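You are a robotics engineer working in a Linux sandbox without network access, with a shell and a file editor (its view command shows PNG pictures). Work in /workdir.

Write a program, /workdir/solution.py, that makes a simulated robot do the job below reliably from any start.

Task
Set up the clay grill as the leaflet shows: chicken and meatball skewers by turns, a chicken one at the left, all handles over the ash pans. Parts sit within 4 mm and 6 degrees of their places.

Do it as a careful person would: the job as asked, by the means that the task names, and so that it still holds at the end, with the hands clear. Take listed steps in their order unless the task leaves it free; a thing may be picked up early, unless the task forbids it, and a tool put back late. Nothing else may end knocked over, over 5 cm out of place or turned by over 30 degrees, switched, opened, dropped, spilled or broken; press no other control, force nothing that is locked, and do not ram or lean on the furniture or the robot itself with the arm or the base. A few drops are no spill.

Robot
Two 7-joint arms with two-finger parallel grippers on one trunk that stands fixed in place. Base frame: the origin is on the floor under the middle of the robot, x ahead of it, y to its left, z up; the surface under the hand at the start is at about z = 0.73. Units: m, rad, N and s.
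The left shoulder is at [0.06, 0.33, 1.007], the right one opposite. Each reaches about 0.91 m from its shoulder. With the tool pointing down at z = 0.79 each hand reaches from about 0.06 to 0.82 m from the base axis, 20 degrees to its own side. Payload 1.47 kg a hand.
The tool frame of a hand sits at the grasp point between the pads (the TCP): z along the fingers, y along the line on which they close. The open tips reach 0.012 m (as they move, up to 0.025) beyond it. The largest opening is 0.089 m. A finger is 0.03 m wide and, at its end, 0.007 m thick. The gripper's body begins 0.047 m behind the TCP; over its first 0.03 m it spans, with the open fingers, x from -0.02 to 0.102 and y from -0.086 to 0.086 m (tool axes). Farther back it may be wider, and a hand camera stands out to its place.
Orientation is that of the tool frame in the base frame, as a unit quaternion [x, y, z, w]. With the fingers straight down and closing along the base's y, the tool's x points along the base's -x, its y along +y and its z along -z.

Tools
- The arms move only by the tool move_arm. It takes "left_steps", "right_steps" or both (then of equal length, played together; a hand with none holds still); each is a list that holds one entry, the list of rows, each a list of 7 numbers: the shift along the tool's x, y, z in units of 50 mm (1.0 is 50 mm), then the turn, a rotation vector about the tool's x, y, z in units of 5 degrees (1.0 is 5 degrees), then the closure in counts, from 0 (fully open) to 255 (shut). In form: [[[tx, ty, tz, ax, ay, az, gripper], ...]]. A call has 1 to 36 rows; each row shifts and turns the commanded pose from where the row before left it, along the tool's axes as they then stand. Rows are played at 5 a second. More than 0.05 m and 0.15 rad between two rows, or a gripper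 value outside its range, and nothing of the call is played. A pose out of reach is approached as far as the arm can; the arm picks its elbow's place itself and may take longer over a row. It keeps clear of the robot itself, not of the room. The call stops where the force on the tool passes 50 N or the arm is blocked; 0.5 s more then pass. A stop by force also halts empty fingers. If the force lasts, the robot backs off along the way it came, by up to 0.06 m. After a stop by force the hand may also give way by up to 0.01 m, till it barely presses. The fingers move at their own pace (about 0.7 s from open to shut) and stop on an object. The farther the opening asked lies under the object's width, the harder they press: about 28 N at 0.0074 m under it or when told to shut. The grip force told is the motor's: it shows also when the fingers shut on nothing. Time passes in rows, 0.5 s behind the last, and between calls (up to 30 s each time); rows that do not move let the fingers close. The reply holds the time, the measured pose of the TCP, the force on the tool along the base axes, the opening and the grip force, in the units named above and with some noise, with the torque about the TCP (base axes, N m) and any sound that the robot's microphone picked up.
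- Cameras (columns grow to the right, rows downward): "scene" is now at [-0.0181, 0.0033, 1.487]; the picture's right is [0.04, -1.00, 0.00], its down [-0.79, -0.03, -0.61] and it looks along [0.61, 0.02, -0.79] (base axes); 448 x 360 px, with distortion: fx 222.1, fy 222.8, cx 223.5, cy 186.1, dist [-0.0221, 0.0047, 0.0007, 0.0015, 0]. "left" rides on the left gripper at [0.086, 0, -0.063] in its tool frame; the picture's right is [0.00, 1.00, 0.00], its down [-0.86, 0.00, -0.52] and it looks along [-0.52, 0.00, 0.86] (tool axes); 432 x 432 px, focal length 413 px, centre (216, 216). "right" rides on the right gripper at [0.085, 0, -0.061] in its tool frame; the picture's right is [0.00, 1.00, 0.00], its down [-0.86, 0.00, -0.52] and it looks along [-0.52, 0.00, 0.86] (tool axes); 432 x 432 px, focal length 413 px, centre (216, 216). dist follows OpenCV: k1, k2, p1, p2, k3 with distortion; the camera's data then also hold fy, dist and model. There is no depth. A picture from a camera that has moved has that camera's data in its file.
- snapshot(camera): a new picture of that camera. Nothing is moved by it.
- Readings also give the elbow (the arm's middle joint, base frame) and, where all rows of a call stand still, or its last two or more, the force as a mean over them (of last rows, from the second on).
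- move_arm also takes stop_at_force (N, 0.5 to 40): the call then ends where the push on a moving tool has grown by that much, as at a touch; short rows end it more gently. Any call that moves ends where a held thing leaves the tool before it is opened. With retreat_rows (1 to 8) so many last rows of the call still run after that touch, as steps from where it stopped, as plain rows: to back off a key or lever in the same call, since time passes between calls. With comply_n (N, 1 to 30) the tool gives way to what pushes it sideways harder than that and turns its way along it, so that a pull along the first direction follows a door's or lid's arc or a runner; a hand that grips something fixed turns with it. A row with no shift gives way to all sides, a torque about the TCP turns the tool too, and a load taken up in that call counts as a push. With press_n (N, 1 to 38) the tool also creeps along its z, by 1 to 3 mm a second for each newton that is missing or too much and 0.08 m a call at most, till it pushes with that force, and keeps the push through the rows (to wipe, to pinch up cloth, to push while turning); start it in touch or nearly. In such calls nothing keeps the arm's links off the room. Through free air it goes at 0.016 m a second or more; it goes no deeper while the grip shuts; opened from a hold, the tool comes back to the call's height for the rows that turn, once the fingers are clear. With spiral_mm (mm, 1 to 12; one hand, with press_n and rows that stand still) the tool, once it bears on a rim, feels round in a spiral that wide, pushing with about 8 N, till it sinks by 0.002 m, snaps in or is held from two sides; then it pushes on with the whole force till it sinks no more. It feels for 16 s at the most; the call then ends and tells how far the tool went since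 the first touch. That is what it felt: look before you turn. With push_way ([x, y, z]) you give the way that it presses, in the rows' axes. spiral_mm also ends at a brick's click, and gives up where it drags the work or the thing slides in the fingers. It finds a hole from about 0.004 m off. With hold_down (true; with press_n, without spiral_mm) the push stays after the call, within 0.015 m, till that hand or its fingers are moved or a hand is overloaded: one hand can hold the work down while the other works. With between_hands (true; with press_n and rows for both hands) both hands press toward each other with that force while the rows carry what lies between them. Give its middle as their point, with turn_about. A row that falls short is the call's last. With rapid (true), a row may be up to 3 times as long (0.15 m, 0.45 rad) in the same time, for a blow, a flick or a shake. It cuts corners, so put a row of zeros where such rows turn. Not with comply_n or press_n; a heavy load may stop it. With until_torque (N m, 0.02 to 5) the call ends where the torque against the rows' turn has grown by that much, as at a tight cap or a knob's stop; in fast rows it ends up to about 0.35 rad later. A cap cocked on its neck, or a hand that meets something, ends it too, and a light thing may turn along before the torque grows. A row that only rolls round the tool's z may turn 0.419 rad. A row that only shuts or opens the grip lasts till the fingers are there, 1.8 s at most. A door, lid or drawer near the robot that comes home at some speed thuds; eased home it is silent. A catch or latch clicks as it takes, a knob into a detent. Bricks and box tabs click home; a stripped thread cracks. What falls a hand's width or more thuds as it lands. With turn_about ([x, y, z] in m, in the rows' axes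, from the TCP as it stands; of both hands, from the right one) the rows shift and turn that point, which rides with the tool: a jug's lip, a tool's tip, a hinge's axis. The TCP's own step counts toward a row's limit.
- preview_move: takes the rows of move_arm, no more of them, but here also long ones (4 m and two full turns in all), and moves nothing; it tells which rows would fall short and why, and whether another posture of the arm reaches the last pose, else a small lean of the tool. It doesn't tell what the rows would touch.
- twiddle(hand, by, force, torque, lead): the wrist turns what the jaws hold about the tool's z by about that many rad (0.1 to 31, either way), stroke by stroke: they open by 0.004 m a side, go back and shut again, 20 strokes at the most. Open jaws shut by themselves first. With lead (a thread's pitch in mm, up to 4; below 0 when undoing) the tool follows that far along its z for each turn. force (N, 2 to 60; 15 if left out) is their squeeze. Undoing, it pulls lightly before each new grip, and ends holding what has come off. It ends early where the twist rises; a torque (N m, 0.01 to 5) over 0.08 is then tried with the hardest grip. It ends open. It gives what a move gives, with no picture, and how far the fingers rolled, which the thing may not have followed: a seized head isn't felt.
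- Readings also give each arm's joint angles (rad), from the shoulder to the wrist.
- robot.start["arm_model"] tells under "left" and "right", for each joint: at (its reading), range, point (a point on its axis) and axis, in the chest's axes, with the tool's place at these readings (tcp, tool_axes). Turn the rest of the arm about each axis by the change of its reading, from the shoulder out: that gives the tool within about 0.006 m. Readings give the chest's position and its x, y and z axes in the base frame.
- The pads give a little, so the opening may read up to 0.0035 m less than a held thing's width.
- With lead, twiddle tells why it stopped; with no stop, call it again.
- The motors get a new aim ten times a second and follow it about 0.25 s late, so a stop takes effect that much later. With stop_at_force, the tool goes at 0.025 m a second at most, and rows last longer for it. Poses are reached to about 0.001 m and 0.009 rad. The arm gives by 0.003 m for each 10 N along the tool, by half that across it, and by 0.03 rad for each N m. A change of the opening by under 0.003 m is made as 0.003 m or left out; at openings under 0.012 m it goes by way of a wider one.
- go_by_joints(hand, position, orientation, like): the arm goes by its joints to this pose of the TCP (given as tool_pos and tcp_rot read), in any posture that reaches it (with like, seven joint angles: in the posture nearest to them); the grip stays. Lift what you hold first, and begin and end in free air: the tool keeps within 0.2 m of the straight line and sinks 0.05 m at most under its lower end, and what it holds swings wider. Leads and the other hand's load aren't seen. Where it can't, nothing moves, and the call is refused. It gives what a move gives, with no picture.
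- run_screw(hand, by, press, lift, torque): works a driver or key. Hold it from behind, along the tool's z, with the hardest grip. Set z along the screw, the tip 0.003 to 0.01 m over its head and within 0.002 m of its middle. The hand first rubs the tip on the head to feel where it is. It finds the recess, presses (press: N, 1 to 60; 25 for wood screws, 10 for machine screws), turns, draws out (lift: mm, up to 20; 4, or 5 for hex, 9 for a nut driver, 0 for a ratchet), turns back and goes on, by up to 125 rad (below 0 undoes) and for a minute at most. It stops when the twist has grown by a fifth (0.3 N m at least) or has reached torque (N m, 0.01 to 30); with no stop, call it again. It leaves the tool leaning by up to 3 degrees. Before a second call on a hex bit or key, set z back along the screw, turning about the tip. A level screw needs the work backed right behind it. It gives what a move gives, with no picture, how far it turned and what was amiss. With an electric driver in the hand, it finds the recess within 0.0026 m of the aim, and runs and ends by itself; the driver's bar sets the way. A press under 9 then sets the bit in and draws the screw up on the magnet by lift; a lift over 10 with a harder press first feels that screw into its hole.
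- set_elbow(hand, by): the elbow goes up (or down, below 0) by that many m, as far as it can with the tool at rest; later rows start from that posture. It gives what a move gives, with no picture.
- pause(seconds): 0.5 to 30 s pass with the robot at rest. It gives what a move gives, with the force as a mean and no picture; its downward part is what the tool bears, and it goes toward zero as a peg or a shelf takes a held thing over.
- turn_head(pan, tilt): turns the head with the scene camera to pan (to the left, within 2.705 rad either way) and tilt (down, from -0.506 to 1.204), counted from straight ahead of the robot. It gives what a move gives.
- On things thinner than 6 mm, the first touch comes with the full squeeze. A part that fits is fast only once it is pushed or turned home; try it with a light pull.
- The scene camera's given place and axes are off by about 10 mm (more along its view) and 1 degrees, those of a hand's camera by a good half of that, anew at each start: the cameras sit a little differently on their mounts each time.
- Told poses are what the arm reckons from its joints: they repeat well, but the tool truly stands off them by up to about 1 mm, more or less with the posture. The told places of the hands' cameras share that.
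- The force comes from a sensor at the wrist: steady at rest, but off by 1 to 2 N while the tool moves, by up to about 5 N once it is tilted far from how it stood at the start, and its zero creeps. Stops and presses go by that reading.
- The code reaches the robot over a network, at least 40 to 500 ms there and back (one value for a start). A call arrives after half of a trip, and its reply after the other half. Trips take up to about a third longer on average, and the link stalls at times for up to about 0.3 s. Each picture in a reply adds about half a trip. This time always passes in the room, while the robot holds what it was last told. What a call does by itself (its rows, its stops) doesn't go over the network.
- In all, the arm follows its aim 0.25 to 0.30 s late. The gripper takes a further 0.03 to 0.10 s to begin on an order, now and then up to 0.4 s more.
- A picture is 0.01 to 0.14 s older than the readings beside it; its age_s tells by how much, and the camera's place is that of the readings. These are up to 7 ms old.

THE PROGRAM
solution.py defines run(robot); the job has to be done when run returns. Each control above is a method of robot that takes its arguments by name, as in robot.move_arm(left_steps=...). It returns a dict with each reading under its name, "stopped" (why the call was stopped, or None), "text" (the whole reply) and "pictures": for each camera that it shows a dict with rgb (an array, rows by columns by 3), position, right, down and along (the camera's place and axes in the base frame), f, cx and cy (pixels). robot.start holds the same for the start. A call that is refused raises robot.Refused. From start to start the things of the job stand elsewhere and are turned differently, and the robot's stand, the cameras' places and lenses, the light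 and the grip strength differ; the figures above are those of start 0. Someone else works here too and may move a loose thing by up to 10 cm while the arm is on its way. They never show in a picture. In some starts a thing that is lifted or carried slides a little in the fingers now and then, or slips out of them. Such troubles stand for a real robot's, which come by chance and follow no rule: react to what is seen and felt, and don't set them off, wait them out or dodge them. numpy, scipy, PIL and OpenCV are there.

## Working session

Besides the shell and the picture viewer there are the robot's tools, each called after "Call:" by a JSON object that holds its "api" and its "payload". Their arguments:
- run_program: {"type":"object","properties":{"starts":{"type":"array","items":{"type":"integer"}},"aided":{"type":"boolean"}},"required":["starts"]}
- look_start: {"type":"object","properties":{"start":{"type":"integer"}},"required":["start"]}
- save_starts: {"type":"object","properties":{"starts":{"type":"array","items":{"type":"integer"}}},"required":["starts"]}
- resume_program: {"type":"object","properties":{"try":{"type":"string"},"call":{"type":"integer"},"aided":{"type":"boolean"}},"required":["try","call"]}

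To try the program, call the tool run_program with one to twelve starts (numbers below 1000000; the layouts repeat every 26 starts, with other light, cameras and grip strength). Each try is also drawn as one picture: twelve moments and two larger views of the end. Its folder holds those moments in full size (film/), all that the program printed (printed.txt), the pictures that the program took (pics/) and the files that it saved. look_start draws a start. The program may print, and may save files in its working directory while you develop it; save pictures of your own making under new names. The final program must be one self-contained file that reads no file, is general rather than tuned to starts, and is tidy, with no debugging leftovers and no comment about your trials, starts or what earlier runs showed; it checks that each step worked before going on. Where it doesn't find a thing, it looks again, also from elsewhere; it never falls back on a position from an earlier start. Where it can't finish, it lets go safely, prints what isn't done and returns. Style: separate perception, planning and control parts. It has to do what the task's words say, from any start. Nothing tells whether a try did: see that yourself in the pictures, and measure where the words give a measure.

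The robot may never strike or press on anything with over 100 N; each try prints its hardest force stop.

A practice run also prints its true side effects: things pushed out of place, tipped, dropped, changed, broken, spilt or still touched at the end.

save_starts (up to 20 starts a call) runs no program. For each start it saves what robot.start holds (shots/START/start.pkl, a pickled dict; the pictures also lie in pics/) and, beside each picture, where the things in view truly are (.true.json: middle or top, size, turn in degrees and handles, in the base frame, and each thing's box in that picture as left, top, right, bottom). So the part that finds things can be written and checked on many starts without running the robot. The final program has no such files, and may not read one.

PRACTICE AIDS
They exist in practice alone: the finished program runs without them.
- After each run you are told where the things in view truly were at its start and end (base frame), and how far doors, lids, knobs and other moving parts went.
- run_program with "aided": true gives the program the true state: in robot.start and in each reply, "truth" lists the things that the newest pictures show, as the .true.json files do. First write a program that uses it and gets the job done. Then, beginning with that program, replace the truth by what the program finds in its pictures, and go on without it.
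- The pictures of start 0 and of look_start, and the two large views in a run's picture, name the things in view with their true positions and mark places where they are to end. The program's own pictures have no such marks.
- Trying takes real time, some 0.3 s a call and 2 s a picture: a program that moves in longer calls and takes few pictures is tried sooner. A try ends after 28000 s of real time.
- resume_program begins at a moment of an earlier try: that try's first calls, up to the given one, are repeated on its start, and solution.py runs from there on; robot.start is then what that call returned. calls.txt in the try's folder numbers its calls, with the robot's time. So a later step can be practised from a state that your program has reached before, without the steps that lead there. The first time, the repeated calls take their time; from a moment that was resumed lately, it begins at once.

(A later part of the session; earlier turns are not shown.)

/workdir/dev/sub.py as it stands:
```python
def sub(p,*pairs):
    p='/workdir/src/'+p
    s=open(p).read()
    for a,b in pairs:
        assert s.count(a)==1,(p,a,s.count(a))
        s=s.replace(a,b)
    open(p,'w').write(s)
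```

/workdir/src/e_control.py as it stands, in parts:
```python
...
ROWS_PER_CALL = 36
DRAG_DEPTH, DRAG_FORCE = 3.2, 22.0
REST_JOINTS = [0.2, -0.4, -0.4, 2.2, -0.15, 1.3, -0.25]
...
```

Call:
{"api": "run_program", "payload": {"starts": [90,39], "aided": true}}

```text
start 90: the program ran to its end; ended at 659 s after 291 calls; force stops 0; side effects: none; picture: runs/025_start90/film.png
truly, at the start (base frame, m): clay grill middle [0.616, 0.04, 0.787], turned -92.0 degrees; ash pan middle [0.623, 0.523, 0.742], turned -112.0 degrees; fire grate middle [0.874, 0.438, 0.74], turned -70.0 degrees; charcoal stick middle [0.763, 0.234, 0.744], turned -107.0 degrees; charcoal stick middle [0.764, 0.313, 0.744], turned -78.0 degrees; charcoal stick middle [0.763, 0.369, 0.744], turned -87.0 degrees; skewer rail middle [0.421, 0.143, 0.741], turned -105.0 degrees; ash pan middle [0.612, -0.407, 0.742], turned -76.0 degrees; fire grate middle [0.871, -0.296, 0.74], turned -91.0 degrees; charcoal stick middle [0.756, -0.095, 0.744], turned -124.0 degrees; charcoal stick middle [0.864, -0.157, 0.744], turned -108.0 degrees; charcoal stick middle [0.749, -0.289, 0.744], turned -64.0 degrees; skewer rail middle [0.49, -0.11, 0.741], turned -90.0 degrees; chicken skewer middle [0.623, 0.368, 0.748], turned -88.0 degrees; meatball skewer middle [0.603, -0.169, 0.748], turned -86.0 degrees; chicken skewer middle [0.625, 0.314, 0.748], turned -88.0 degrees
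truly, at the end (base frame, m): clay grill middle [0.616, 0.04, 0.787], turned -92.0 degrees; ash pan middle [0.593, 0.108, 0.777], turned -92.0 degrees; fire grate middle [0.62, 0.106, 0.8], turned -92.0 degrees; charcoal stick middle [0.618, 0.067, 0.811], turned 87.0 degrees; charcoal stick middle [0.622, 0.148, 0.811], turned 87.0 degrees; charcoal stick middle [0.62, 0.107, 0.811], turned 88.0 degrees; skewer rail middle [0.421, 0.143, 0.741], turned -105.0 degrees; ash pan middle [0.588, -0.027, 0.777], turned -92.0 degrees; fire grate middle [0.613, -0.026, 0.8], turned -92.0 degrees; charcoal stick middle [0.756, -0.095, 0.744], turned -124.0 degrees; charcoal stick middle [0.864, -0.157, 0.744], turned -108.0 degrees; charcoal stick middle [0.749, -0.289, 0.744], turned -64.0 degrees; skewer rail middle [0.49, -0.11, 0.741], turned -90.0 degrees; chicken skewer middle [0.623, 0.368, 0.748], turned -88.0 degrees; meatball skewer middle [0.603, -0.169, 0.748], turned -86.0 degrees; chicken skewer middle [0.625, 0.314, 0.748], turned -88.0 degrees
The grill is set up.
sim 659s calls 291 views 52 wall 699s

start 39: the program ran to its end; ended at 716 s after 303 calls; force stops 0; side effects: none; picture: runs/025_start39/film.png
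truly, at the start (base frame, m): clay grill middle [0.638, 0.037, 0.787], turned -90.0 degrees; ash pan middle [0.717, 0.514, 0.742], turned -99.0 degrees; fire grate middle [0.904, 0.356, 0.74], turned -101.0 degrees; charcoal stick middle [0.762, 0.214, 0.744], turned -105.0 degrees; charcoal stick middle [0.791, 0.284, 0.744], turned -80.0 degrees; charcoal stick middle [0.761, 0.397, 0.744], turned -91.0 degrees; skewer rail middle [0.397, 0.165, 0.741], turned -67.0 degrees; ash pan middle [0.584, -0.427, 0.742], turned -101.0 degrees; fire grate middle [0.765, -0.407, 0.74], turned -104.0 degrees; charcoal stick middle [0.768, -0.081, 0.744], turned -110.0 degrees; charcoal stick middle [0.755, -0.162, 0.744], turned -93.0 degrees; charcoal stick middle [0.779, -0.254, 0.744], turned -90.0 degrees; skewer rail middle [0.463, -0.148, 0.741], turned -79.0 degrees; chicken skewer middle [0.606, 0.376, 0.748], turned -85.0 degrees; meatball skewer middle [0.607, -0.171, 0.748], turned -83.0 degrees; chicken skewer middle [0.611, 0.323, 0.748], turned -85.0 degrees
truly, at the end (base frame, m): clay grill middle [0.638, 0.037, 0.787], turned -90.0 degrees; ash pan middle [0.612, 0.103, 0.777], turned -90.0 degrees; fire grate middle [0.639, 0.103, 0.8], turned -90.0 degrees; charcoal stick middle [0.638, 0.063, 0.811], turned 90.0 degrees; charcoal stick middle [0.639, 0.143, 0.811], turned 90.0 degrees; charcoal stick middle [0.639, 0.103, 0.811], turned 90.0 degrees; skewer rail middle [0.397, 0.165, 0.741], turned -67.0 degrees; ash pan middle [0.612, -0.03, 0.777], turned -90.0 degrees; fire grate middle [0.637, -0.031, 0.8], turned -90.0 degrees; charcoal stick middle [0.768, -0.081, 0.744], turned -110.0 degrees; charcoal stick middle [0.755, -0.162, 0.744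], turned -93.0 degrees; charcoal stick middle [0.779, -0.254, 0.744], turned -90.0 degrees; skewer rail middle [0.463, -0.148, 0.741], turned -79.0 degrees; chicken skewer middle [0.606, 0.376, 0.748], turned -85.0 degrees; meatball skewer middle [0.607, -0.171, 0.748], turned -83.0 degrees; chicken skewer middle [0.611, 0.323, 0.748], turned -85.0 degrees
The grill is set up.
sim 716s calls 303 views 53 wall 752s
```

```bash
cd /workdir; for r in 025_start90 025_start39; do echo == $r; grep -B0 -A22 'PRINT shove True.*array' runs/$r/log.txt | grep 'PRINT shove\|stop22\|stop5.*w=0.0\|FOUND' | sed 's/the commanded.*//; s/M=\[[^]]*\]//; s/array//g' | cut -c12-150; done
```

```text
== 025_start90
] PRINT shove True 0s (([621.6, -405.4, 759.4, -0.0, -0.0, 14.8]), ([664.2, -394.1]))
]     mv r n=16 stop5 p=[621.9 -405.5 758.8] F=[-0.3, 0.1, -0.2]  w=0.0/21.9 STOP in row 13 (right hand): touch; 
]     mv r n=19 stop22.0 p=[664.1 -394.9 758.7] F=[-1.8, -0.3, 5.0]  w=0.0/22.1 
]   FOUND [('ash pan', ([606.2, -407.4, 730.0, 0.0, 0.0, 14.9]))] dropped ['ash pan']
] PRINT shove True 1s (([867.4, -295.5, 766.5, -0.0, -42.0, -1.1]), ([911.4, -296.3]))
]     mv r n=16 stop5 p=[868.1 -295.6 765.8] F=[-0.1, 0.1, 0.2]  w=0.0/22.8 STOP in row 15 (right hand): touch; 
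]     mv r n=19 stop22.0 p=[910.9 -296.5 765.9] F=[-1.9, -0.1, 3.9]  w=0.0/22.7 
]   FOUND [('fire grate', ([908.1, -295.5, 730.0, 0.0, 0.0, -0.2]))] dropped ['fire grate']
] PRINT shove True 1s (([867.0, 437.7, 765.8, 6.4, -47.6, 7.6]), ([908.4, 452.6]))
]     mv l n=15 stop5 p=[867.6 437.5 764.5] F=[-0.7, 1.1, 1.1]  w=0.0/22.9 STOP in row 14 (left hand): touch; 
]     mv l n=19 stop22.0 p=[909.0 451.8 764.5] F=[-3.6, 0.1, 5.1]  w=0.0/22.7 
]   FOUND [('fire grate', ([910.1, 451.1, 730.0, 0.0, 0.0, 19.7]))] dropped ['fire grate']
] PRINT shove True 0s (([765.0, 361.5, 785.2, 0.0, -8.0, 93.1]), ([808.9, 363.8]))
]     mv l n=15 stop5 p=[765.8 360.9 783.2] F=[-0.6, 0.2, 1.0]  w=0.0/20.0 STOP in row 14 (left hand): touch; 
]     mv l n=19 stop22.0 p=[808.8 361.9 783.1] F=[-3.1, 0.0, 6.6]  w=0.0/20.6 
]   FOUND [('charcoal stick', ([806.0, 370.8, 730.0, 0.0, 0.0, 3.1]))] dropped ['charcoal stick']
] PRINT shove True 2s (([765.7, 326.6, 787.3, 8.0, -8.0, 102.6]), ([808.6, 336.2]))
]     mv l n=16 stop5 p=[766.9 325.5 784.6] F=[-0.6, -0.1, 1.2]  w=0.0/22.3 STOP in row 15 (left hand): touch; 
]     mv l n=19 stop22.0 p=[809.1 335.2 784.3] F=[-1.3, -0.3, 4.0]  w=0.0/22.2 
]   FOUND [('charcoal stick', ([806.3, 322.9, 730.0, 0.0, 0.0, 12.5]))] dropped ['charcoal stick']
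] PRINT shove True 1s (([771.4, 231.8, 788.4, -0.0, -17.0, -16.7]), ([813.5, 219.2]))
]     mv l n=15 stop5 p=[772.2 231.7 787.0] F=[-0.8, 1.0, 1.5]  w=0.0/22.1 STOP in row 14 (left hand): touch; 
]     mv l n=19 stop22.0 p=[813.4 220.0 787.1] F=[-2.7, 1.4, 5.9]  w=0.0/22.6 
]   FOUND [('charcoal stick', ([804.7, 222.7, 730.0, 0.0, 0.0, -16.1]))] dropped ['charcoal stick']
== 025_start39
] PRINT shove True 0s (([560.3, -378.2, 777.9, -42.8, -29.6, -55.3]), ([513.3, -308.6]))
]     mv l n=15 stop5 p=[562.1 -379.1 775.6] F=[0.6, -0.1, 1.3]  w=0.0/23.0 STOP in row 15 (left hand): touch; 
]     mv l n=36 stop22.0 p=[513.7 -308.0 771.1] F=[0.1, 0.2, 0.4]  w=0.0/22.9 
]   FOUND [('ash pan', ([496.0, -359.7, 730.0, 0.0, 0.0, -11.3]))] dropped ['ash pan']
] PRINT shove True 0s (([772.6, -411.2, 765.7, -0.0, -17.0, -13.4]), ([815.4, -421.4]))
]     mv r n=16 stop5 p=[773.8 -411.3 765.5] F=[0.0, 0.1, 0.5]  w=0.0/20.4 STOP in row 14 (right hand): touch; 
]     mv r n=19 stop22.0 p=[815.3 -420.4 765.4] F=[-2.8, 1.7, 5.5]  w=0.0/20.9 
]   FOUND [('fire grate', ([804.7, -416.2, 730.0, 0.0, 0.0, -12.8]))] dropped ['fire grate']
] PRINT shove True 1s (([888.5, 335.4, 778.5, 1.7, -56.0, 1.7]), ([931.6, 326.5]))
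]     mv l n=16 stop5 p=[889.3 335.0 775.6] F=[0.0, 0.4, 1.2]  w=0.0/22.5 STOP in row 16 (left hand): touch; 
]     mv l n=19 stop22.0 p=[932.3 325.7 775.8] F=[-2.9, 1.5, 5.6]  w=0.0/21.9 
]   FOUND [('fire grate', ([929.3, 348.4, 730.0, 0.0, 0.0, -7.5]))] dropped ['fire grate']
] PRINT shove True 1s (([761.4, 404.3, 785.2, -0.0, -8.0, 88.6]), ([805.4, 403.2]))
]     mv l n=15 stop5 p=[762.2 404.6 783.1] F=[-1.0, 0.1, 1.1]  w=0.0/22.2 STOP in row 14 (left hand): touch; 
]     mv l n=19 stop22.0 p=[805.4 403.4 783.0] F=[-2.7, 0.1, 5.0]  w=0.0/23.2 
]   FOUND [('charcoal stick', ([802.4, 395.4, 730.0, 0.0, 0.0, -1.1]))] dropped ['charcoal stick']
] PRINT shove True 1s (([797.9, 286.8, 788.3, -0.0, -17.0, 9.8]), ([841.3, 294.3]))
]     mv l n=15 stop5 p=[797.8 286.8 786.3] F=[-0.6, -0.1, 1.7]  w=0.0/22.3 STOP in row 14 (left hand): touch; 
]     mv l n=19 stop22.0 p=[840.5 293.7 786.1] F=[-2.9, 0.1, 6.0]  w=0.0/22.9 
]   FOUND [('charcoal stick', ([830.9, 291.1, 730.0, 0.0, 0.0, 9.6]))] dropped ['charcoal stick']
] PRINT shove True 4s (([764.6, 228.1, 785.6, -0.0, -8.0, 75.6]), ([802.5, 250.4]))
]     mv l n=15 stop5 p=[764.7 228.3 783.6] F=[-0.1, 0.3, 0.8]  w=0.0/23.3 STOP in row 15 (left hand): touch; 
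]     mv l n=19 stop22.0 p=[802.4 249.1 783.5] F=[-2.5, -0.9, 6.3]  w=0.0/22.4 
]   FOUND [('charcoal stick', ([798.1, 233.6, 730.0, 0.0, 0.0, -14.5]))] dropped ['charcoal stick']
```

```bash
cd /workdir/dev; python3 - <<'E'
from sub import sub
sub('e_control.py',('DRAG_DEPTH, DRAG_FORCE = 3.2, 22.0','DRAG_DEPTH, DRAG_FORCE = 4.0, 22.0'))
E
python3 build.py trace.py; rm -rf ../tmp/src_026; cp -r ../src ../tmp/src_026
```

```text
(no output)
```

Call:
{"api": "run_program", "payload": {"starts": [65,66,67,68,69,70,71,72,73,74,75,76]}}

```text
start 65: the program ran to its end; ended at 977 s after 458 calls; force stops 0; side effects: none; picture: runs/026_start65/film.png
truly, at the start (base frame, m): clay grill middle [0.638, 0.037, 0.787], turned -90.0 degrees; ash pan middle [0.717, 0.514, 0.742], turned -99.0 degrees; fire grate middle [0.904, 0.356, 0.74], turned -101.0 degrees; charcoal stick middle [0.762, 0.214, 0.744], turned -105.0 degrees; charcoal stick middle [0.791, 0.284, 0.744], turned -80.0 degrees; charcoal stick middle [0.761, 0.397, 0.744], turned -91.0 degrees; skewer rail middle [0.397, 0.165, 0.741], turned -67.0 degrees; ash pan middle [0.584, -0.427, 0.742], turned -101.0 degrees; fire grate middle [0.765, -0.407, 0.74], turned -104.0 degrees; charcoal stick middle [0.768, -0.081, 0.744], turned -110.0 degrees; charcoal stick middle [0.755, -0.162, 0.744], turned -93.0 degrees; charcoal stick middle [0.779, -0.254, 0.744], turned -90.0 degrees; skewer rail middle [0.463, -0.148, 0.741], turned -79.0 degrees; chicken skewer middle [0.606, 0.376, 0.748], turned -85.0 degrees; meatball skewer middle [0.607, -0.171, 0.748], turned -83.0 degrees; chicken skewer middle [0.611, 0.323, 0.748], turned -85.0 degrees
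truly, at the end (base frame, m): clay grill middle [0.638, 0.037, 0.787], turned -90.0 degrees; ash pan middle [0.612, 0.105, 0.777], turned -90.0 degrees; fire grate middle [0.638, 0.104, 0.8], turned -90.0 degrees; charcoal stick middle [0.638, 0.064, 0.811], turned 90.0 degrees; charcoal stick middle [0.638, 0.144, 0.811], turned 90.0 degrees; charcoal stick middle [0.639, 0.103, 0.811], turned 90.0 degrees; skewer rail middle [0.592, 0.037, 0.846], turned -90.0 degrees; ash pan middle [0.612, -0.03, 0.777], turned -90.0 degrees; fire grate middle [0.639, -0.03, 0.8], turned -90.0 degrees; charcoal stick middle [0.638, 0.01, 0.811], turned 90.0 degrees; charcoal stick middle [0.638, -0.07, 0.811], turned -90.0 degrees; charcoal stick middle [0.638, -0.031, 0.811], turned 90.0 degrees; skewer rail middle [0.684, 0.038, 0.846], turned -90.0 degrees; chicken skewer middle [0.623, 0.147, 0.85], turned -90.0 degrees; meatball skewer middle [0.622, -0.073, 0.85], turned -90.0 degrees; chicken skewer middle [0.623, 0.058, 0.85], turned -90.0 degrees
right fire grate: it slipped out of the fingers
The grill is set up.
sim 976s calls 458 views 84 wall 1137s

start 66: the program ran to its end; ended at 762 s after 434 calls; force stops 0; side effects: none; picture: runs/026_start66/film.png
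truly, at the start (base frame, m): clay grill middle [0.605, 0.055, 0.787], turned -88.0 degrees; ash pan middle [0.52, 0.505, 0.742], turned -102.0 degrees; fire grate middle [0.839, 0.494, 0.74], turned -67.0 degrees; charcoal stick middle [0.763, 0.196, 0.744], turned -69.0 degrees; charcoal stick middle [0.767, 0.27, 0.744], turned -89.0 degrees; charcoal stick middle [0.75, 0.336, 0.744], turned -114.0 degrees; skewer rail middle [0.425, 0.172, 0.741], turned -76.0 degrees; ash pan middle [0.511, -0.409, 0.742], turned -91.0 degrees; fire grate middle [0.799, -0.381, 0.74], turned -73.0 degrees; charcoal stick middle [0.734, -0.081, 0.744], turned -64.0 degrees; charcoal stick middle [0.851, -0.104, 0.744], turned -76.0 degrees; charcoal stick middle [0.842, -0.19, 0.744], turned -84.0 degrees; skewer rail middle [0.467, -0.122, 0.741], turned -89.0 degrees; chicken skewer middle [0.614, 0.376, 0.748], turned -90.0 degrees; meatball skewer middle [0.618, -0.17, 0.748], turned -100.0 degrees; chicken skewer middle [0.614, 0.322, 0.748], turned -90.0 degrees
truly, at the end (base frame, m): clay grill middle [0.605, 0.055, 0.787], turned -88.0 degrees; ash pan middle [0.576, 0.122, 0.777], turned -88.0 degrees; fire grate middle [0.602, 0.122, 0.8], turned -88.0 degrees; charcoal stick middle [0.603, 0.082, 0.811], turned -87.0 degrees; charcoal stick middle [0.6, 0.162, 0.811], turned -88.0 degrees; charcoal stick middle [0.602, 0.122, 0.811], turned 93.0 degrees; skewer rail middle [0.558, 0.054, 0.846], turned -88.0 degrees; ash pan middle [0.582, -0.013, 0.777], turned -88.0 degrees; fire grate middle [0.609, -0.011, 0.8], turned -88.0 degrees; charcoal stick middle [0.606, 0.027, 0.811], turned 93.0 degrees; charcoal stick middle [0.61, -0.052, 0.811], turned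 92.0 degrees; charcoal stick middle [0.608, -0.012, 0.811], turned 92.0 degrees; skewer rail middle [0.651, 0.057, 0.846], turned -88.0 degrees; chicken skewer middle [0.585, 0.165, 0.85], turned -87.0 degrees; meatball skewer middle [0.594, -0.056, 0.85], turned -87.0 degrees; chicken skewer middle [0.588, 0.076, 0.85], turned -87.0 degrees
The grill is set up.
sim 762s calls 434 views 78 wall 937s

start 67: the program ran to its end; ended at 990 s after 447 calls; force stops 0; side effects: none; picture: runs/026_start67/film.png
truly, at the start (base frame, m): clay grill middle [0.602, 0.039, 0.787], turned -94.0 degrees; ash pan middle [0.544, 0.455, 0.742], turned -95.0 degrees; fire grate middle [0.758, 0.5, 0.74], turned -96.0 degrees; charcoal stick middle [0.771, 0.222, 0.744], turned -80.0 degrees; charcoal stick middle [0.829, 0.281, 0.744], turned -106.0 degrees; charcoal stick middle [0.814, 0.367, 0.744], turned -68.0 degrees; skewer rail middle [0.444, 0.097, 0.741], turned -85.0 degrees; ash pan middle [0.595, -0.392, 0.742], turned -77.0 degrees; fire grate middle [0.763, -0.419, 0.74], turned -108.0 degrees; charcoal stick middle [0.752, -0.095, 0.744], turned -80.0 degrees; charcoal stick middle [0.757, -0.196, 0.744], turned -96.0 degrees; charcoal stick middle [0.867, -0.252, 0.744], turned -76.0 degrees; skewer rail middle [0.386, -0.052, 0.741], turned -84.0 degrees; chicken skewer middle [0.608, 0.354, 0.748], turned -88.0 degrees; meatball skewer middle [0.626, -0.165, 0.748], turned -92.0 degrees; chicken skewer middle [0.61, 0.3, 0.748], turned -88.0 degrees
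truly, at the end (base frame, m): clay grill middle [0.602, 0.039, 0.787], turned -94.0 degrees; ash pan middle [0.581, 0.107, 0.777], turned -94.0 degrees; fire grate middle [0.608, 0.105, 0.8], turned -94.0 degrees; charcoal stick middle [0.604, 0.065, 0.811], turned -94.0 degrees; charcoal stick middle [0.61, 0.146, 0.811], turned 86.0 degrees; charcoal stick middle [0.607, 0.106, 0.811], turned 86.0 degrees; skewer rail middle [0.555, 0.042, 0.846], turned -94.0 degrees; ash pan middle [0.571, -0.025, 0.777], turned -94.0 degrees; fire grate middle [0.597, -0.028, 0.8], turned -94.0 degrees; charcoal stick middle [0.599, 0.011, 0.811], turned 86.0 degrees; charcoal stick middle [0.594, -0.068, 0.811], turned -94.0 degrees; charcoal stick middle [0.596, -0.028, 0.811], turned 85.0 degrees; skewer rail middle [0.648, 0.035, 0.846], turned -94.0 degrees; chicken skewer middle [0.595, 0.15, 0.85], turned -94.0 degrees; meatball skewer middle [0.578, -0.071, 0.85], turned -94.0 degrees; chicken skewer middle [0.588, 0.061, 0.85], turned -94.0 degrees
The grill is set up.
sim 990s calls 447 views 79 wall 1127s

start 68: the program ran to its end; ended at 789 s after 434 calls; force stops 0; side effects: none; picture: runs/026_start68/film.png
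truly, at the start (base frame, m): clay grill middle [0.632, 0.042, 0.787], turned -92.0 degrees; ash pan middle [0.55, 0.495, 0.742], turned -113.0 degrees; fire grate middle [0.762, 0.506, 0.74], turned -93.0 degrees; charcoal stick middle [0.759, 0.296, 0.744], turned -112.0 degrees; charcoal stick middle [0.752, 0.404, 0.744], turned -93.0 degrees; skewer rail middle [0.415, 0.193, 0.741], turned -96.0 degrees; ash pan middle [0.536, -0.393, 0.742], turned -76.0 degrees; fire grate middle [0.9, -0.275, 0.74], turned -106.0 degrees; charcoal stick middle [0.815, -0.15, 0.744], turned -99.0 degrees; charcoal stick middle [0.777, -0.207, 0.744], turned -95.0 degrees; charcoal stick middle [0.779, -0.271, 0.744], turned -51.0 degrees; skewer rail middle [0.451, -0.114, 0.741], turned -117.0 degrees; chicken skewer middle [0.602, 0.373, 0.748], turned -89.0 degrees; meatball skewer middle [0.626, -0.179, 0.748], turned -90.0 degrees; chicken skewer middle [0.603, 0.319, 0.748], turned -89.0 degrees; meatball skewer middle [0.625, -0.233, 0.748], turned -90.0 degrees
truly, at the end (base frame, m): clay grill middle [0.632, 0.042, 0.787], turned -92.0 degrees; ash pan middle [0.609, 0.11, 0.777], turned -92.0 degrees; fire grate middle [0.635, 0.109, 0.8], turned -92.0 degrees; charcoal stick middle [0.633, 0.069, 0.811], turned 88.0 degrees; charcoal stick middle [0.636, 0.149, 0.811], turned 88.0 degrees; charcoal stick middle [0.634, 0.109, 0.811], turned 88.0 degrees; skewer rail middle [0.586, 0.043, 0.846], turned -92.0 degrees; ash pan middle [0.604, -0.023, 0.777], turned -92.0 degrees; fire grate middle [0.629, -0.025, 0.8], turned -92.0 degrees; charcoal stick middle [0.63, 0.016, 0.811], turned 88.0 degrees; charcoal stick middle [0.628, -0.064, 0.811], turned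 87.0 degrees; charcoal stick middle [0.629, -0.024, 0.811], turned 88.0 degrees; skewer rail middle [0.678, 0.041, 0.846], turned -92.0 degrees; chicken skewer middle [0.621, 0.153, 0.85], turned -92.0 degrees; meatball skewer middle [0.613, -0.067, 0.85], turned -92.0 degrees; chicken skewer middle [0.618, 0.066, 0.85], turned -92.0 degrees
charcoal stick 6: it slipped out of the fingers
The grill is set up.
sim 789s calls 434 views 80 wall 958s

start 69: the program ran to its end; ended at 885 s after 492 calls; force stops 0; side effects: none; picture: runs/026_start69/film.png
truly, at the start (base frame, m): clay grill middle [0.632, 0.034, 0.787], turned -94.0 degrees; ash pan middle [0.648, 0.483, 0.742], turned -78.0 degrees; fire grate middle [0.867, 0.479, 0.74], turned -99.0 degrees; charcoal stick middle [0.775, 0.229, 0.744], turned -90.0 degrees; charcoal stick middle [0.857, 0.28, 0.744], turned -109.0 degrees; charcoal stick middle [0.772, 0.291, 0.744], turned -114.0 degrees; skewer rail middle [0.407, 0.149, 0.741], turned -76.0 degrees; ash pan middle [0.493, -0.399, 0.742], turned -110.0 degrees; fire grate middle [0.761, -0.404, 0.74], turned -110.0 degrees; charcoal stick middle [0.769, -0.058, 0.744], turned -104.0 degrees; charcoal stick middle [0.766, -0.178, 0.744], turned -78.0 degrees; charcoal stick middle [0.793, -0.263, 0.744], turned -96.0 degrees; skewer rail middle [0.459, -0.143, 0.741], turned -80.0 degrees; chicken skewer middle [0.599, 0.358, 0.748], turned -87.0 degrees; meatball skewer middle [0.622, -0.177, 0.748], turned -91.0 degrees; chicken skewer middle [0.602, 0.304, 0.748], turned -87.0 degrees
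truly, at the end (base frame, m): clay grill middle [0.632, 0.034, 0.787], turned -94.0 degrees; ash pan middle [0.611, 0.101, 0.777], turned -94.0 degrees; fire grate middle [0.637, 0.099, 0.8], turned -94.0 degrees; charcoal stick middle [0.634, 0.059, 0.811], turned 86.0 degrees; charcoal stick middle [0.64, 0.14, 0.811], turned 86.0 degrees; charcoal stick middle [0.637, 0.101, 0.811], turned 86.0 degrees; skewer rail middle [0.585, 0.036, 0.846], turned -94.0 degrees; ash pan middle [0.602, -0.032, 0.777], turned -94.0 degrees; fire grate middle [0.628, -0.033, 0.8], turned -94.0 degrees; charcoal stick middle [0.631, 0.007, 0.811], turned 87.0 degrees; charcoal stick middle [0.625, -0.073, 0.811], turned 86.0 degrees; charcoal stick middle [0.627, -0.033, 0.811], turned 86.0 degrees; skewer rail middle [0.678, 0.031, 0.846], turned -94.0 degrees; chicken skewer middle [0.624, 0.144, 0.85], turned -94.0 degrees; meatball skewer middle [0.61, -0.075, 0.85], turned -94.0 degrees; chicken skewer middle [0.618, 0.057, 0.85], turned -94.0 degrees
charcoal stick 6: it is not where it was
The grill is set up.
sim 885s calls 492 views 88 wall 1072s

start 70: the program ran to its end; ended at 800 s after 454 calls; force stops 0; side effects: none; picture: runs/026_start70/film.png
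truly, at the start (base frame, m): clay grill middle [0.625, 0.054, 0.787], turned -93.0 degrees; ash pan middle [0.596, 0.484, 0.742], turned -89.0 degrees; fire grate middle [0.811, 0.491, 0.74], turned -120.0 degrees; charcoal stick middle [0.771, 0.309, 0.744], turned -95.0 degrees; charcoal stick middle [0.757, 0.374, 0.744], turned -69.0 degrees; skewer rail middle [0.44, 0.192, 0.741], turned -99.0 degrees; ash pan middle [0.587, -0.372, 0.742], turned -87.0 degrees; fire grate middle [0.792, -0.417, 0.74], turned -88.0 degrees; charcoal stick middle [0.766, -0.131, 0.744], turned -92.0 degrees; charcoal stick middle [0.766, -0.198, 0.744], turned -123.0 degrees; charcoal stick middle [0.891, -0.227, 0.744], turned -112.0 degrees; skewer rail middle [0.5, -0.011, 0.741], turned -87.0 degrees; chicken skewer middle [0.614, 0.376, 0.748], turned -94.0 degrees; meatball skewer middle [0.633, -0.159, 0.748], turned -90.0 degrees; chicken skewer middle [0.61, 0.322, 0.748], turned -94.0 degrees; meatball skewer middle [0.633, -0.213, 0.748], turned -90.0 degrees
truly, at the end (base frame, m): clay grill middle [0.625, 0.054, 0.787], turned -93.0 degrees; ash pan middle [0.603, 0.122, 0.777], turned -93.0 degrees; fire grate middle [0.629, 0.121, 0.8], turned -93.0 degrees; charcoal stick middle [0.628, 0.08, 0.811], turned 87.0 degrees; charcoal stick middle [0.631, 0.161, 0.811], turned 87.0 degrees; charcoal stick middle [0.629, 0.122, 0.811], turned -93.0 degrees; skewer rail middle [0.672, 0.053, 0.846], turned -93.0 degrees; ash pan middle [0.596, -0.011, 0.777], turned -93.0 degrees; fire grate middle [0.623, -0.011, 0.8], turned -93.0 degrees; charcoal stick middle [0.624, 0.028, 0.811], turned -93.0 degrees; charcoal stick middle [0.62, -0.052, 0.811], turned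 87.0 degrees; charcoal stick middle [0.622, -0.012, 0.811], turned 87.0 degrees; skewer rail middle [0.58, 0.058, 0.846], turned -93.0 degrees; chicken skewer middle [0.616, 0.166, 0.85], turned -93.0 degrees; meatball skewer middle [0.606, -0.055, 0.85], turned -93.0 degrees; chicken skewer middle [0.611, 0.077, 0.85], turned -93.0 degrees
right ash pan: it slipped out of the fingers
charcoal stick 3: it slipped out of the fingers
charcoal stick 4: it slipped out of the fingers
The grill is set up.
sim 800s calls 454 views 85 wall 1026s

start 71: the program ran to its end; ended at 819 s after 438 calls; force stops 0; side effects: none; picture: runs/026_start71/film.png
truly, at the start (base frame, m): clay grill middle [0.622, 0.062, 0.787], turned -85.0 degrees; ash pan middle [0.533, 0.512, 0.742], turned -122.0 degrees; fire grate middle [0.819, 0.483, 0.74], turned -113.0 degrees; charcoal stick middle [0.761, 0.232, 0.744], turned -58.0 degrees; charcoal stick middle [0.733, 0.35, 0.744], turned -96.0 degrees; skewer rail middle [0.431, 0.086, 0.741], turned -78.0 degrees; ash pan middle [0.529, -0.408, 0.742], turned -104.0 degrees; fire grate middle [0.757, -0.415, 0.74], turned -94.0 degrees; charcoal stick middle [0.781, -0.135, 0.744], turned -89.0 degrees; charcoal stick middle [0.764, -0.2, 0.744], turned -71.0 degrees; charcoal stick middle [0.848, -0.253, 0.744], turned -115.0 degrees; skewer rail middle [0.498, -0.122, 0.741], turned -91.0 degrees; chicken skewer middle [0.596, 0.384, 0.748], turned -89.0 degrees; meatball skewer middle [0.613, -0.176, 0.748], turned -91.0 degrees; chicken skewer middle [0.597, 0.33, 0.748], turned -89.0 degrees; meatball skewer middle [0.612, -0.23, 0.748], turned -91.0 degrees
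truly, at the end (base frame, m): clay grill middle [0.622, 0.062, 0.787], turned -85.0 degrees; ash pan middle [0.59, 0.125, 0.777], turned -85.0 degrees; fire grate middle [0.615, 0.127, 0.8], turned -85.0 degrees; charcoal stick middle [0.619, 0.088, 0.811], turned -85.0 degrees; charcoal stick middle [0.612, 0.168, 0.811], turned -85.0 degrees; charcoal stick middle [0.615, 0.128, 0.811], turned 95.0 degrees; skewer rail middle [0.576, 0.057, 0.846], turned -85.0 degrees; ash pan middle [0.602, -0.007, 0.777], turned -85.0 degrees; fire grate middle [0.628, -0.005, 0.8], turned -85.0 degrees; charcoal stick middle [0.624, 0.035, 0.811], turned 95.0 degrees; charcoal stick middle [0.631, -0.045, 0.811], turned -85.0 degrees; charcoal stick middle [0.628, -0.005, 0.811], turned 96.0 degrees; skewer rail middle [0.668, 0.066, 0.846], turned -85.0 degrees; chicken skewer middle [0.597, 0.171, 0.85], turned -85.0 degrees; meatball skewer middle [0.616, -0.05, 0.85], turned -85.0 degrees; chicken skewer middle [0.605, 0.083, 0.85], turned -85.0 degrees
charcoal stick 5: it slipped out of the fingers
The grill is set up.
sim 819s calls 438 views 80 wall 995s

start 72: the program ran to its end; ended at 787 s after 404 calls; force stops 0; side effects: none; picture: runs/026_start72/film.png
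truly, at the start (base frame, m): clay grill middle [0.647, 0.049, 0.787], turned -93.0 degrees; ash pan middle [0.588, 0.513, 0.742], turned -117.0 degrees; fire grate middle [0.753, 0.498, 0.74], turned -82.0 degrees; charcoal stick middle [0.756, 0.255, 0.744], turned -89.0 degrees; charcoal stick middle [0.766, 0.311, 0.744], turned -86.0 degrees; charcoal stick middle [0.755, 0.375, 0.744], turned -98.0 degrees; skewer rail middle [0.47, 0.219, 0.741], turned -92.0 degrees; ash pan middle [0.511, -0.417, 0.742], turned -119.0 degrees; fire grate middle [0.877, -0.285, 0.74], turned -115.0 degrees; charcoal stick middle [0.77, -0.152, 0.744], turned -88.0 degrees; charcoal stick middle [0.75, -0.213, 0.744], turned -93.0 degrees; charcoal stick middle [0.761, -0.295, 0.744], turned -90.0 degrees; skewer rail middle [0.431, -0.06, 0.741], turned -92.0 degrees; chicken skewer middle [0.617, 0.376, 0.748], turned -94.0 degrees; meatball skewer middle [0.619, -0.175, 0.748], turned -94.0 degrees; chicken skewer middle [0.613, 0.322, 0.748], turned -94.0 degrees
truly, at the end (base frame, m): clay grill middle [0.647, 0.049, 0.787], turned -93.0 degrees; ash pan middle [0.625, 0.118, 0.777], turned -93.0 degrees; fire grate middle [0.651, 0.116, 0.8], turned -93.0 degrees; charcoal stick middle [0.649, 0.076, 0.811], turned 88.0 degrees; charcoal stick middle [0.653, 0.157, 0.811], turned -92.0 degrees; charcoal stick middle [0.651, 0.115, 0.811], turned 88.0 degrees; skewer rail middle [0.694, 0.048, 0.846], turned -92.0 degrees; ash pan middle [0.619, -0.016, 0.777], turned -93.0 degrees; fire grate middle [0.644, -0.017, 0.8], turned -93.0 degrees; charcoal stick middle [0.647, 0.022, 0.811], turned 88.0 degrees; charcoal stick middle [0.643, -0.059, 0.811], turned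 -93.0 degrees; charcoal stick middle [0.644, -0.017, 0.811], turned -92.0 degrees; skewer rail middle [0.602, 0.052, 0.846], turned -93.0 degrees; chicken skewer middle [0.638, 0.16, 0.85], turned -92.0 degrees; meatball skewer middle [0.628, -0.06, 0.85], turned -92.0 degrees; chicken skewer middle [0.634, 0.072, 0.85], turned -93.0 degrees
The grill is set up.
sim 787s calls 404 views 75 wall 972s

start 73: the program ran to its end; ended at 779 s after 418 calls; force stops 0; side effects: none; picture: runs/026_start73/film.png
truly, at the start (base frame, m): clay grill middle [0.603, 0.031, 0.787], turned -93.0 degrees; ash pan middle [0.532, 0.497, 0.742], turned -84.0 degrees; fire grate middle [0.785, 0.477, 0.74], turned -85.0 degrees; charcoal stick middle [0.765, 0.308, 0.744], turned -96.0 degrees; charcoal stick middle [0.758, 0.365, 0.744], turned -80.0 degrees; skewer rail middle [0.445, 0.233, 0.741], turned -94.0 degrees; ash pan middle [0.614, -0.416, 0.742], turned -59.0 degrees; fire grate middle [0.884, -0.265, 0.74], turned -79.0 degrees; charcoal stick middle [0.756, -0.19, 0.744], turned -109.0 degrees; charcoal stick middle [0.774, -0.312, 0.744], turned -73.0 degrees; skewer rail middle [0.442, -0.078, 0.741], turned -75.0 degrees; chicken skewer middle [0.615, 0.369, 0.748], turned -86.0 degrees; meatball skewer middle [0.611, -0.17, 0.748], turned -89.0 degrees; chicken skewer middle [0.619, 0.315, 0.748], turned -86.0 degrees; meatball skewer middle [0.612, -0.224, 0.748], turned -89.0 degrees; chicken skewer middle [0.623, 0.262, 0.748], turned -86.0 degrees
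truly, at the end (base frame, m): clay grill middle [0.603, 0.031, 0.787], turned -93.0 degrees; ash pan middle [0.58, 0.1, 0.777], turned -93.0 degrees; fire grate middle [0.607, 0.097, 0.8], turned -93.0 degrees; charcoal stick middle [0.605, 0.058, 0.811], turned -93.0 degrees; charcoal stick middle [0.608, 0.139, 0.811], turned 88.0 degrees; charcoal stick middle [0.607, 0.098, 0.811], turned -93.0 degrees; skewer rail middle [0.65, 0.03, 0.846], turned -93.0 degrees; ash pan middle [0.575, -0.034, 0.777], turned -93.0 degrees; fire grate middle [0.6, -0.035, 0.8], turned -93.0 degrees; charcoal stick middle [0.602, 0.005, 0.811], turned -93.0 degrees; charcoal stick middle [0.599, -0.076, 0.811], turned -92.0 degrees; charcoal stick middle [0.601, -0.035, 0.811], turned 88.0 degrees; skewer rail middle [0.557, 0.033, 0.846], turned -93.0 degrees; chicken skewer middle [0.592, 0.142, 0.85], turned -92.0 degrees; meatball skewer middle [0.583, -0.078, 0.85], turned -92.0 degrees; chicken skewer middle [0.588, 0.054, 0.85], turned -93.0 degrees
left fire grate: it is not where it was
front rail: it slipped out of the fingers
The grill is set up.
sim 779s calls 418 views 81 wall 949s

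start 74: the program ran to its end; ended at 856 s after 431 calls; force stops 0; side effects: none; picture: runs/026_start74/film.png
truly, at the start (base frame, m): clay grill middle [0.615, 0.059, 0.787], turned -89.0 degrees; ash pan middle [0.607, 0.492, 0.742], turned -69.0 degrees; fire grate middle [0.88, 0.375, 0.74], turned -107.0 degrees; charcoal stick middle [0.763, 0.278, 0.744], turned -97.0 degrees; charcoal stick middle [0.767, 0.39, 0.744], turned -101.0 degrees; skewer rail middle [0.465, 0.215, 0.741], turned -99.0 degrees; ash pan middle [0.54, -0.35, 0.742], turned -89.0 degrees; fire grate middle [0.748, -0.42, 0.74], turned -86.0 degrees; charcoal stick middle [0.758, -0.065, 0.744], turned -64.0 degrees; charcoal stick middle [0.782, -0.212, 0.744], turned -87.0 degrees; charcoal stick middle [0.759, -0.312, 0.744], turned -82.0 degrees; skewer rail middle [0.44, -0.111, 0.741], turned -94.0 degrees; chicken skewer middle [0.633, 0.375, 0.748], turned -90.0 degrees; meatball skewer middle [0.622, -0.147, 0.748], turned -93.0 degrees; chicken skewer middle [0.633, 0.321, 0.748], turned -90.0 degrees; meatball skewer middle [0.62, -0.201, 0.748], turned -93.0 degrees
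truly, at the end (base frame, m): clay grill middle [0.615, 0.059, 0.787], turned -89.0 degrees; ash pan middle [0.587, 0.124, 0.777], turned -89.0 degrees; fire grate middle [0.613, 0.126, 0.8], turned -88.0 degrees; charcoal stick middle [0.614, 0.085, 0.811], turned -89.0 degrees; charcoal stick middle [0.613, 0.166, 0.811], turned 92.0 degrees; charcoal stick middle [0.613, 0.126, 0.811], turned 91.0 degrees; skewer rail middle [0.569, 0.057, 0.846], turned -88.0 degrees; ash pan middle [0.591, -0.009, 0.777], turned -89.0 degrees; fire grate middle [0.617, -0.008, 0.8], turned -89.0 degrees; charcoal stick middle [0.616, 0.032, 0.811], turned 91.0 degrees; charcoal stick middle [0.618, -0.049, 0.811], turned 91.0 degrees; charcoal stick middle [0.617, -0.008, 0.811], turned 92.0 degrees; skewer rail middle [0.661, 0.059, 0.846], turned -89.0 degrees; chicken skewer middle [0.598, 0.168, 0.85], turned -89.0 degrees; meatball skewer middle [0.602, -0.052, 0.85], turned -89.0 degrees; chicken skewer middle [0.6, 0.08, 0.85], turned -89.0 degrees
The grill is set up.
sim 856s calls 431 views 78 wall 1057s

start 75: the program ran to its end; ended at 794 s after 449 calls; force stops 0; side effects: none; picture: runs/026_start75/film.png
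truly, at the start (base frame, m): clay grill middle [0.614, 0.039, 0.787], turned -88.0 degrees; ash pan middle [0.477, 0.483, 0.742], turned -108.0 degrees; fire grate middle [0.883, 0.473, 0.74], turned -103.0 degrees; charcoal stick middle [0.757, 0.311, 0.744], turned -75.0 degrees; charcoal stick middle [0.762, 0.393, 0.744], turned -73.0 degrees; skewer rail middle [0.402, 0.097, 0.741], turned -83.0 degrees; ash pan middle [0.592, -0.399, 0.742], turned -81.0 degrees; fire grate middle [0.812, -0.401, 0.74], turned -124.0 degrees; charcoal stick middle [0.766, -0.137, 0.744], turned -80.0 degrees; charcoal stick middle [0.749, -0.29, 0.744], turned -88.0 degrees; skewer rail middle [0.477, -0.093, 0.741], turned -95.0 degrees; chicken skewer middle [0.6, 0.358, 0.748], turned -81.0 degrees; meatball skewer middle [0.614, -0.174, 0.748], turned -96.0 degrees; chicken skewer middle [0.608, 0.305, 0.748], turned -81.0 degrees; meatball skewer middle [0.608, -0.228, 0.748], turned -96.0 degrees; chicken skewer middle [0.616, 0.252, 0.748], turned -81.0 degrees
truly, at the end (base frame, m): clay grill middle [0.614, 0.039, 0.787], turned -88.0 degrees; ash pan middle [0.587, 0.105, 0.777], turned -88.0 degrees; fire grate middle [0.612, 0.106, 0.8], turned -88.0 degrees; charcoal stick middle [0.614, 0.065, 0.811], turned -89.0 degrees; charcoal stick middle [0.612, 0.146, 0.811], turned -89.0 degrees; charcoal stick middle [0.613, 0.106, 0.811], turned -89.0 degrees; skewer rail middle [0.569, 0.038, 0.846], turned -88.0 degrees; ash pan middle [0.591, -0.03, 0.777], turned -88.0 degrees; fire grate middle [0.617, -0.028, 0.8], turned -88.0 degrees; charcoal stick middle [0.615, 0.013, 0.811], turned -89.0 degrees; charcoal stick middle [0.617, -0.068, 0.811],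 turned 92.0 degrees; charcoal stick middle [0.616, -0.028, 0.811], turned -88.0 degrees; skewer rail middle [0.66, 0.041, 0.846], turned -88.0 degrees; chicken skewer middle [0.596, 0.149, 0.85], turned -88.0 degrees; meatball skewer middle [0.602, -0.071, 0.85], turned -88.0 degrees; chicken skewer middle [0.598, 0.061, 0.85], turned -88.0 degrees
right ash pan: it is not where it was
charcoal stick 3: it slipped out of the fingers
charcoal stick 4: it slipped out of the fingers
The grill is set up.
sim 794s calls 449 views 85 wall 970s

start 76: the program ran to its end; ended at 903 s after 499 calls; force stops 0; side effects: none; picture: runs/026_start76/film.png
truly, at the start (base frame, m): clay grill middle [0.622, 0.031, 0.787], turned -88.0 degrees; ash pan middle [0.541, 0.511, 0.742], turned -103.0 degrees; fire grate middle [0.812, 0.497, 0.74], turned -97.0 degrees; charcoal stick middle [0.752, 0.199, 0.744], turned -111.0 degrees; charcoal stick middle [0.755, 0.282, 0.744], turned -83.0 degrees; charcoal stick middle [0.801, 0.36, 0.744], turned -71.0 degrees; skewer rail middle [0.382, 0.086, 0.741], turned -72.0 degrees; ash pan middle [0.61, -0.383, 0.742], turned -88.0 degrees; fire grate middle [0.786, -0.363, 0.74], turned -95.0 degrees; charcoal stick middle [0.738, -0.186, 0.744], turned -91.0 degrees; charcoal stick middle [0.769, -0.257, 0.744], turned -93.0 degrees; skewer rail middle [0.473, -0.134, 0.741], turned -87.0 degrees; chicken skewer middle [0.612, 0.382, 0.748], turned -93.0 degrees; meatball skewer middle [0.601, -0.179, 0.748], turned -92.0 degrees; chicken skewer middle [0.609, 0.328, 0.748], turned -93.0 degrees; meatball skewer middle [0.599, -0.233, 0.748], turned -92.0 degrees
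truly, at the end (base frame, m): clay grill middle [0.622, 0.031, 0.787], turned -88.0 degrees; ash pan middle [0.594, 0.097, 0.777], turned -88.0 degrees; fire grate middle [0.621, 0.098, 0.8], turned -88.0 degrees; charcoal stick middle [0.621, 0.057, 0.811], turned 92.0 degrees; charcoal stick middle [0.619, 0.137, 0.811], turned -89.0 degrees; charcoal stick middle [0.619, 0.098, 0.811], turned 92.0 degrees; skewer rail middle [0.576, 0.029, 0.846], turned -88.0 degrees; ash pan middle [0.599, -0.038, 0.777], turned -88.0 degrees; fire grate middle [0.625, -0.036, 0.8], turned -88.0 degrees; charcoal stick middle [0.624, 0.003, 0.811], turned -88.0 degrees; charcoal stick middle [0.625, -0.076, 0.811], turned -88.0 degrees; charcoal stick middle [0.623, -0.037, 0.811], turned -88.0 degrees; skewer rail middle [0.668, 0.033, 0.846], turned -88.0 degrees; chicken skewer middle [0.604, 0.14, 0.85], turned -88.0 degrees; meatball skewer middle [0.611, -0.08, 0.85], turned -88.0 degrees; chicken skewer middle [0.606, 0.052, 0.85], turned -88.0 degrees
The grill is set up.
sim 903s calls 499 views 93 wall 1159s
```

```bash
cd /workdir; python3 dev/ls.py 026_start76 026_start65 026_start69 | awk 'length>170 || /==/' | cut -c1-700; grep -h 'stop10.*STOP' runs/026_start*/log.txt | grep 'w=1[12]' | cut -c1-150; grep -h 'stop22' runs/026_start*/log.txt | cut -c1-150
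```

```text
== 026_start76
#90 right fire grate | r d c0.1 w45 v23:57 v24:69 v24:69 v24:70 G:68(-1.6 -1.2 0 0 0 0) f[1.2 0.4 2.9] G:72 v25:86(1.6 -2.5 0 0 0 -0.2) CHECK right fire grate seen [1.6 -2.5 0 0 0 -0.2] | r d c0.5 w45 v26:76(-1.9 1.3 1.7 -0.7 0.1 0.2) | r d c0.1 w45 v27:82 v28:72 G:80 f[0.7 -0.3 2.9] G:76 v29:88(1.5 -2.8 0 0 0 0) CHECK right fire grate seen [1.5 -2.8 0 0 0 0] | r d c0.5 w45 v30:76w.30(-1.6 1.0 1.8 -0.4 0.6 0.2) v31:72(-2.2 -0.1 -0.9 -0.1 0.2 -0.2) G:74 f[0.8 0 2.8] G:74 v32:89(1.9 0.1 0 0 0 0.1)
#266 coal 6 | noplan !!shove False 4s (array([774.3, -26.2, 778.2, 30, -8.0, 101.5] G:79 FOUND [charcoal stick, [763.8, -80, 730, 0, 0, -20.3]] dropped [charcoal stick] | noplan !!shove False 3s (array([751.8, -124.6, 762.6, 30, 0, 69.7]),  G:75 FOUND [charcoal stick, [772.1, -41.9, 730, 0, 0, -10.8]] dropped [charcoal stick] | noplan !!shove False 4s None !!shove False 2s None !!shove True 6s (array([763.4, -46.8, 788.3, 0, -17.0, -10.8]) T[-0.1 -0.4 13.0] G:79 FOUND [charcoal stick, [790.9, -57.1, 730, 0, 0, -18.0]] dropped [charcoal stick] | r s c5.4 w33 v58:88 | r d c2.6 w51.5 v59:71(0.1 -2.2 0 0 0 1.3) v60:75(1.7 -0.1 -2.5 0.1 -2.7 -0.1) G:55 T[0.7 0.4 4.0] v61:94(-0.4 0.1 1.0 0.1 2.3 -
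#336 rear rail G:77 FOUND [skewer rail, [473.2, -132.3, 730, 0, 0, 3.5]] dropped [skewer rail] | l d c1.8 w12 v65:92(-0.8 -2.4 0 0 0 -0.2) v66:99 G:88(-1.4 -1.8 0 0 0 -0.1) f[0.7 0.7 1.8] G:77(-0.5 -1.9 0 0 0 -0.1) v67:96
== 026_start65
#89 right fire grate | r d c0.1 w45 v23:74 STOP in row 6 (right  held thing left t !!it slipped out of the fingers G:89 FOUND [fire grate, [765.3, -408.0, 730, 0, 0, -13.2]] dropped [fire grate] | r d c1.1 w45 v26:70 v27:78 G:86 f[1.0 0.6 1.9] G:84 v28:86
#258 coal 6 | noplan !!shove False 2s None !!shove False 1s None !!shove True 3s (array([776.0, -84.4, 788.4, 0, -17.0, -20]),  T[0.5 1.1 11.0] f[-1.3 1.7 -0.1] G:88 FOUND [charcoal stick, [762.5, -97.0, 730, 0, 0, -20.5]] dropped [charcoal stick] | r s c10.8 w33 v52:77 T[0.7 -0.2 3.2] | r d c3.2 w51.5 v53:61(1.5 -9.6 0 0 0 -0.1) | r d c3.2 w51.5 v54:68 v55:90(-0.9 -0.1 1.8 0.1 0.6 -0.2) G:79 f[0 0.2 1.7] G:88 v56:95
== 026_start69
#260 coal 6 | r s c6.4 w33 v47:300(-1.7 1.5 0 0 0 -0.1) !!it is not where it was G:90 FOUND [charcoal stick, [788.5, 18.4, 730, 0, 0, 6.0]] dropped [charcoal stick] | noplan !!shove False 1s (array([790.5, 45.6, 778.1, 30, -17.0, 96.0]) G:89 FOUND [charcoal stick, [786.2, -9.5, 730, 0, 0, -21.6]] dropped [charcoal stick] | noplan !!shove False 3s (array([790.3, -49.8, 777.9, 30, -17.0, 68.4] G:92 FOUND [charcoal stick, [789.7, 12.8, 730, 0, 0, 4.7]] dropped [charcoal stick] | noplan !!shove False 2s (array([792.7, 38.9, 776.9, 30, -17.0, 4.7]), f[0.1 -0.5 -1.8] G:92 FOUND [charcoal stick, [793.1, -20.3, 730, 0, 0, -2.9]] dropped [charcoal stick] | r s c5.8 w33 v56:92 T[0.7 -0.2 4.9] | r d c3
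[262  589.7]     mv r n=19 stop22.0 p=[760.2 -123.0 783.3] F=[0.0, 1.1, 3.5] M=[-0.01, 0.25, -0.09] w=0.0/18.5 
[294  576.2]     mv r n=19 stop22.0 p=[788.6 -82.5 785.4] F=[0.0, -0.1, -0.3] M=[0.02, -0.02, 0.01] w=0.0/22.4 
```

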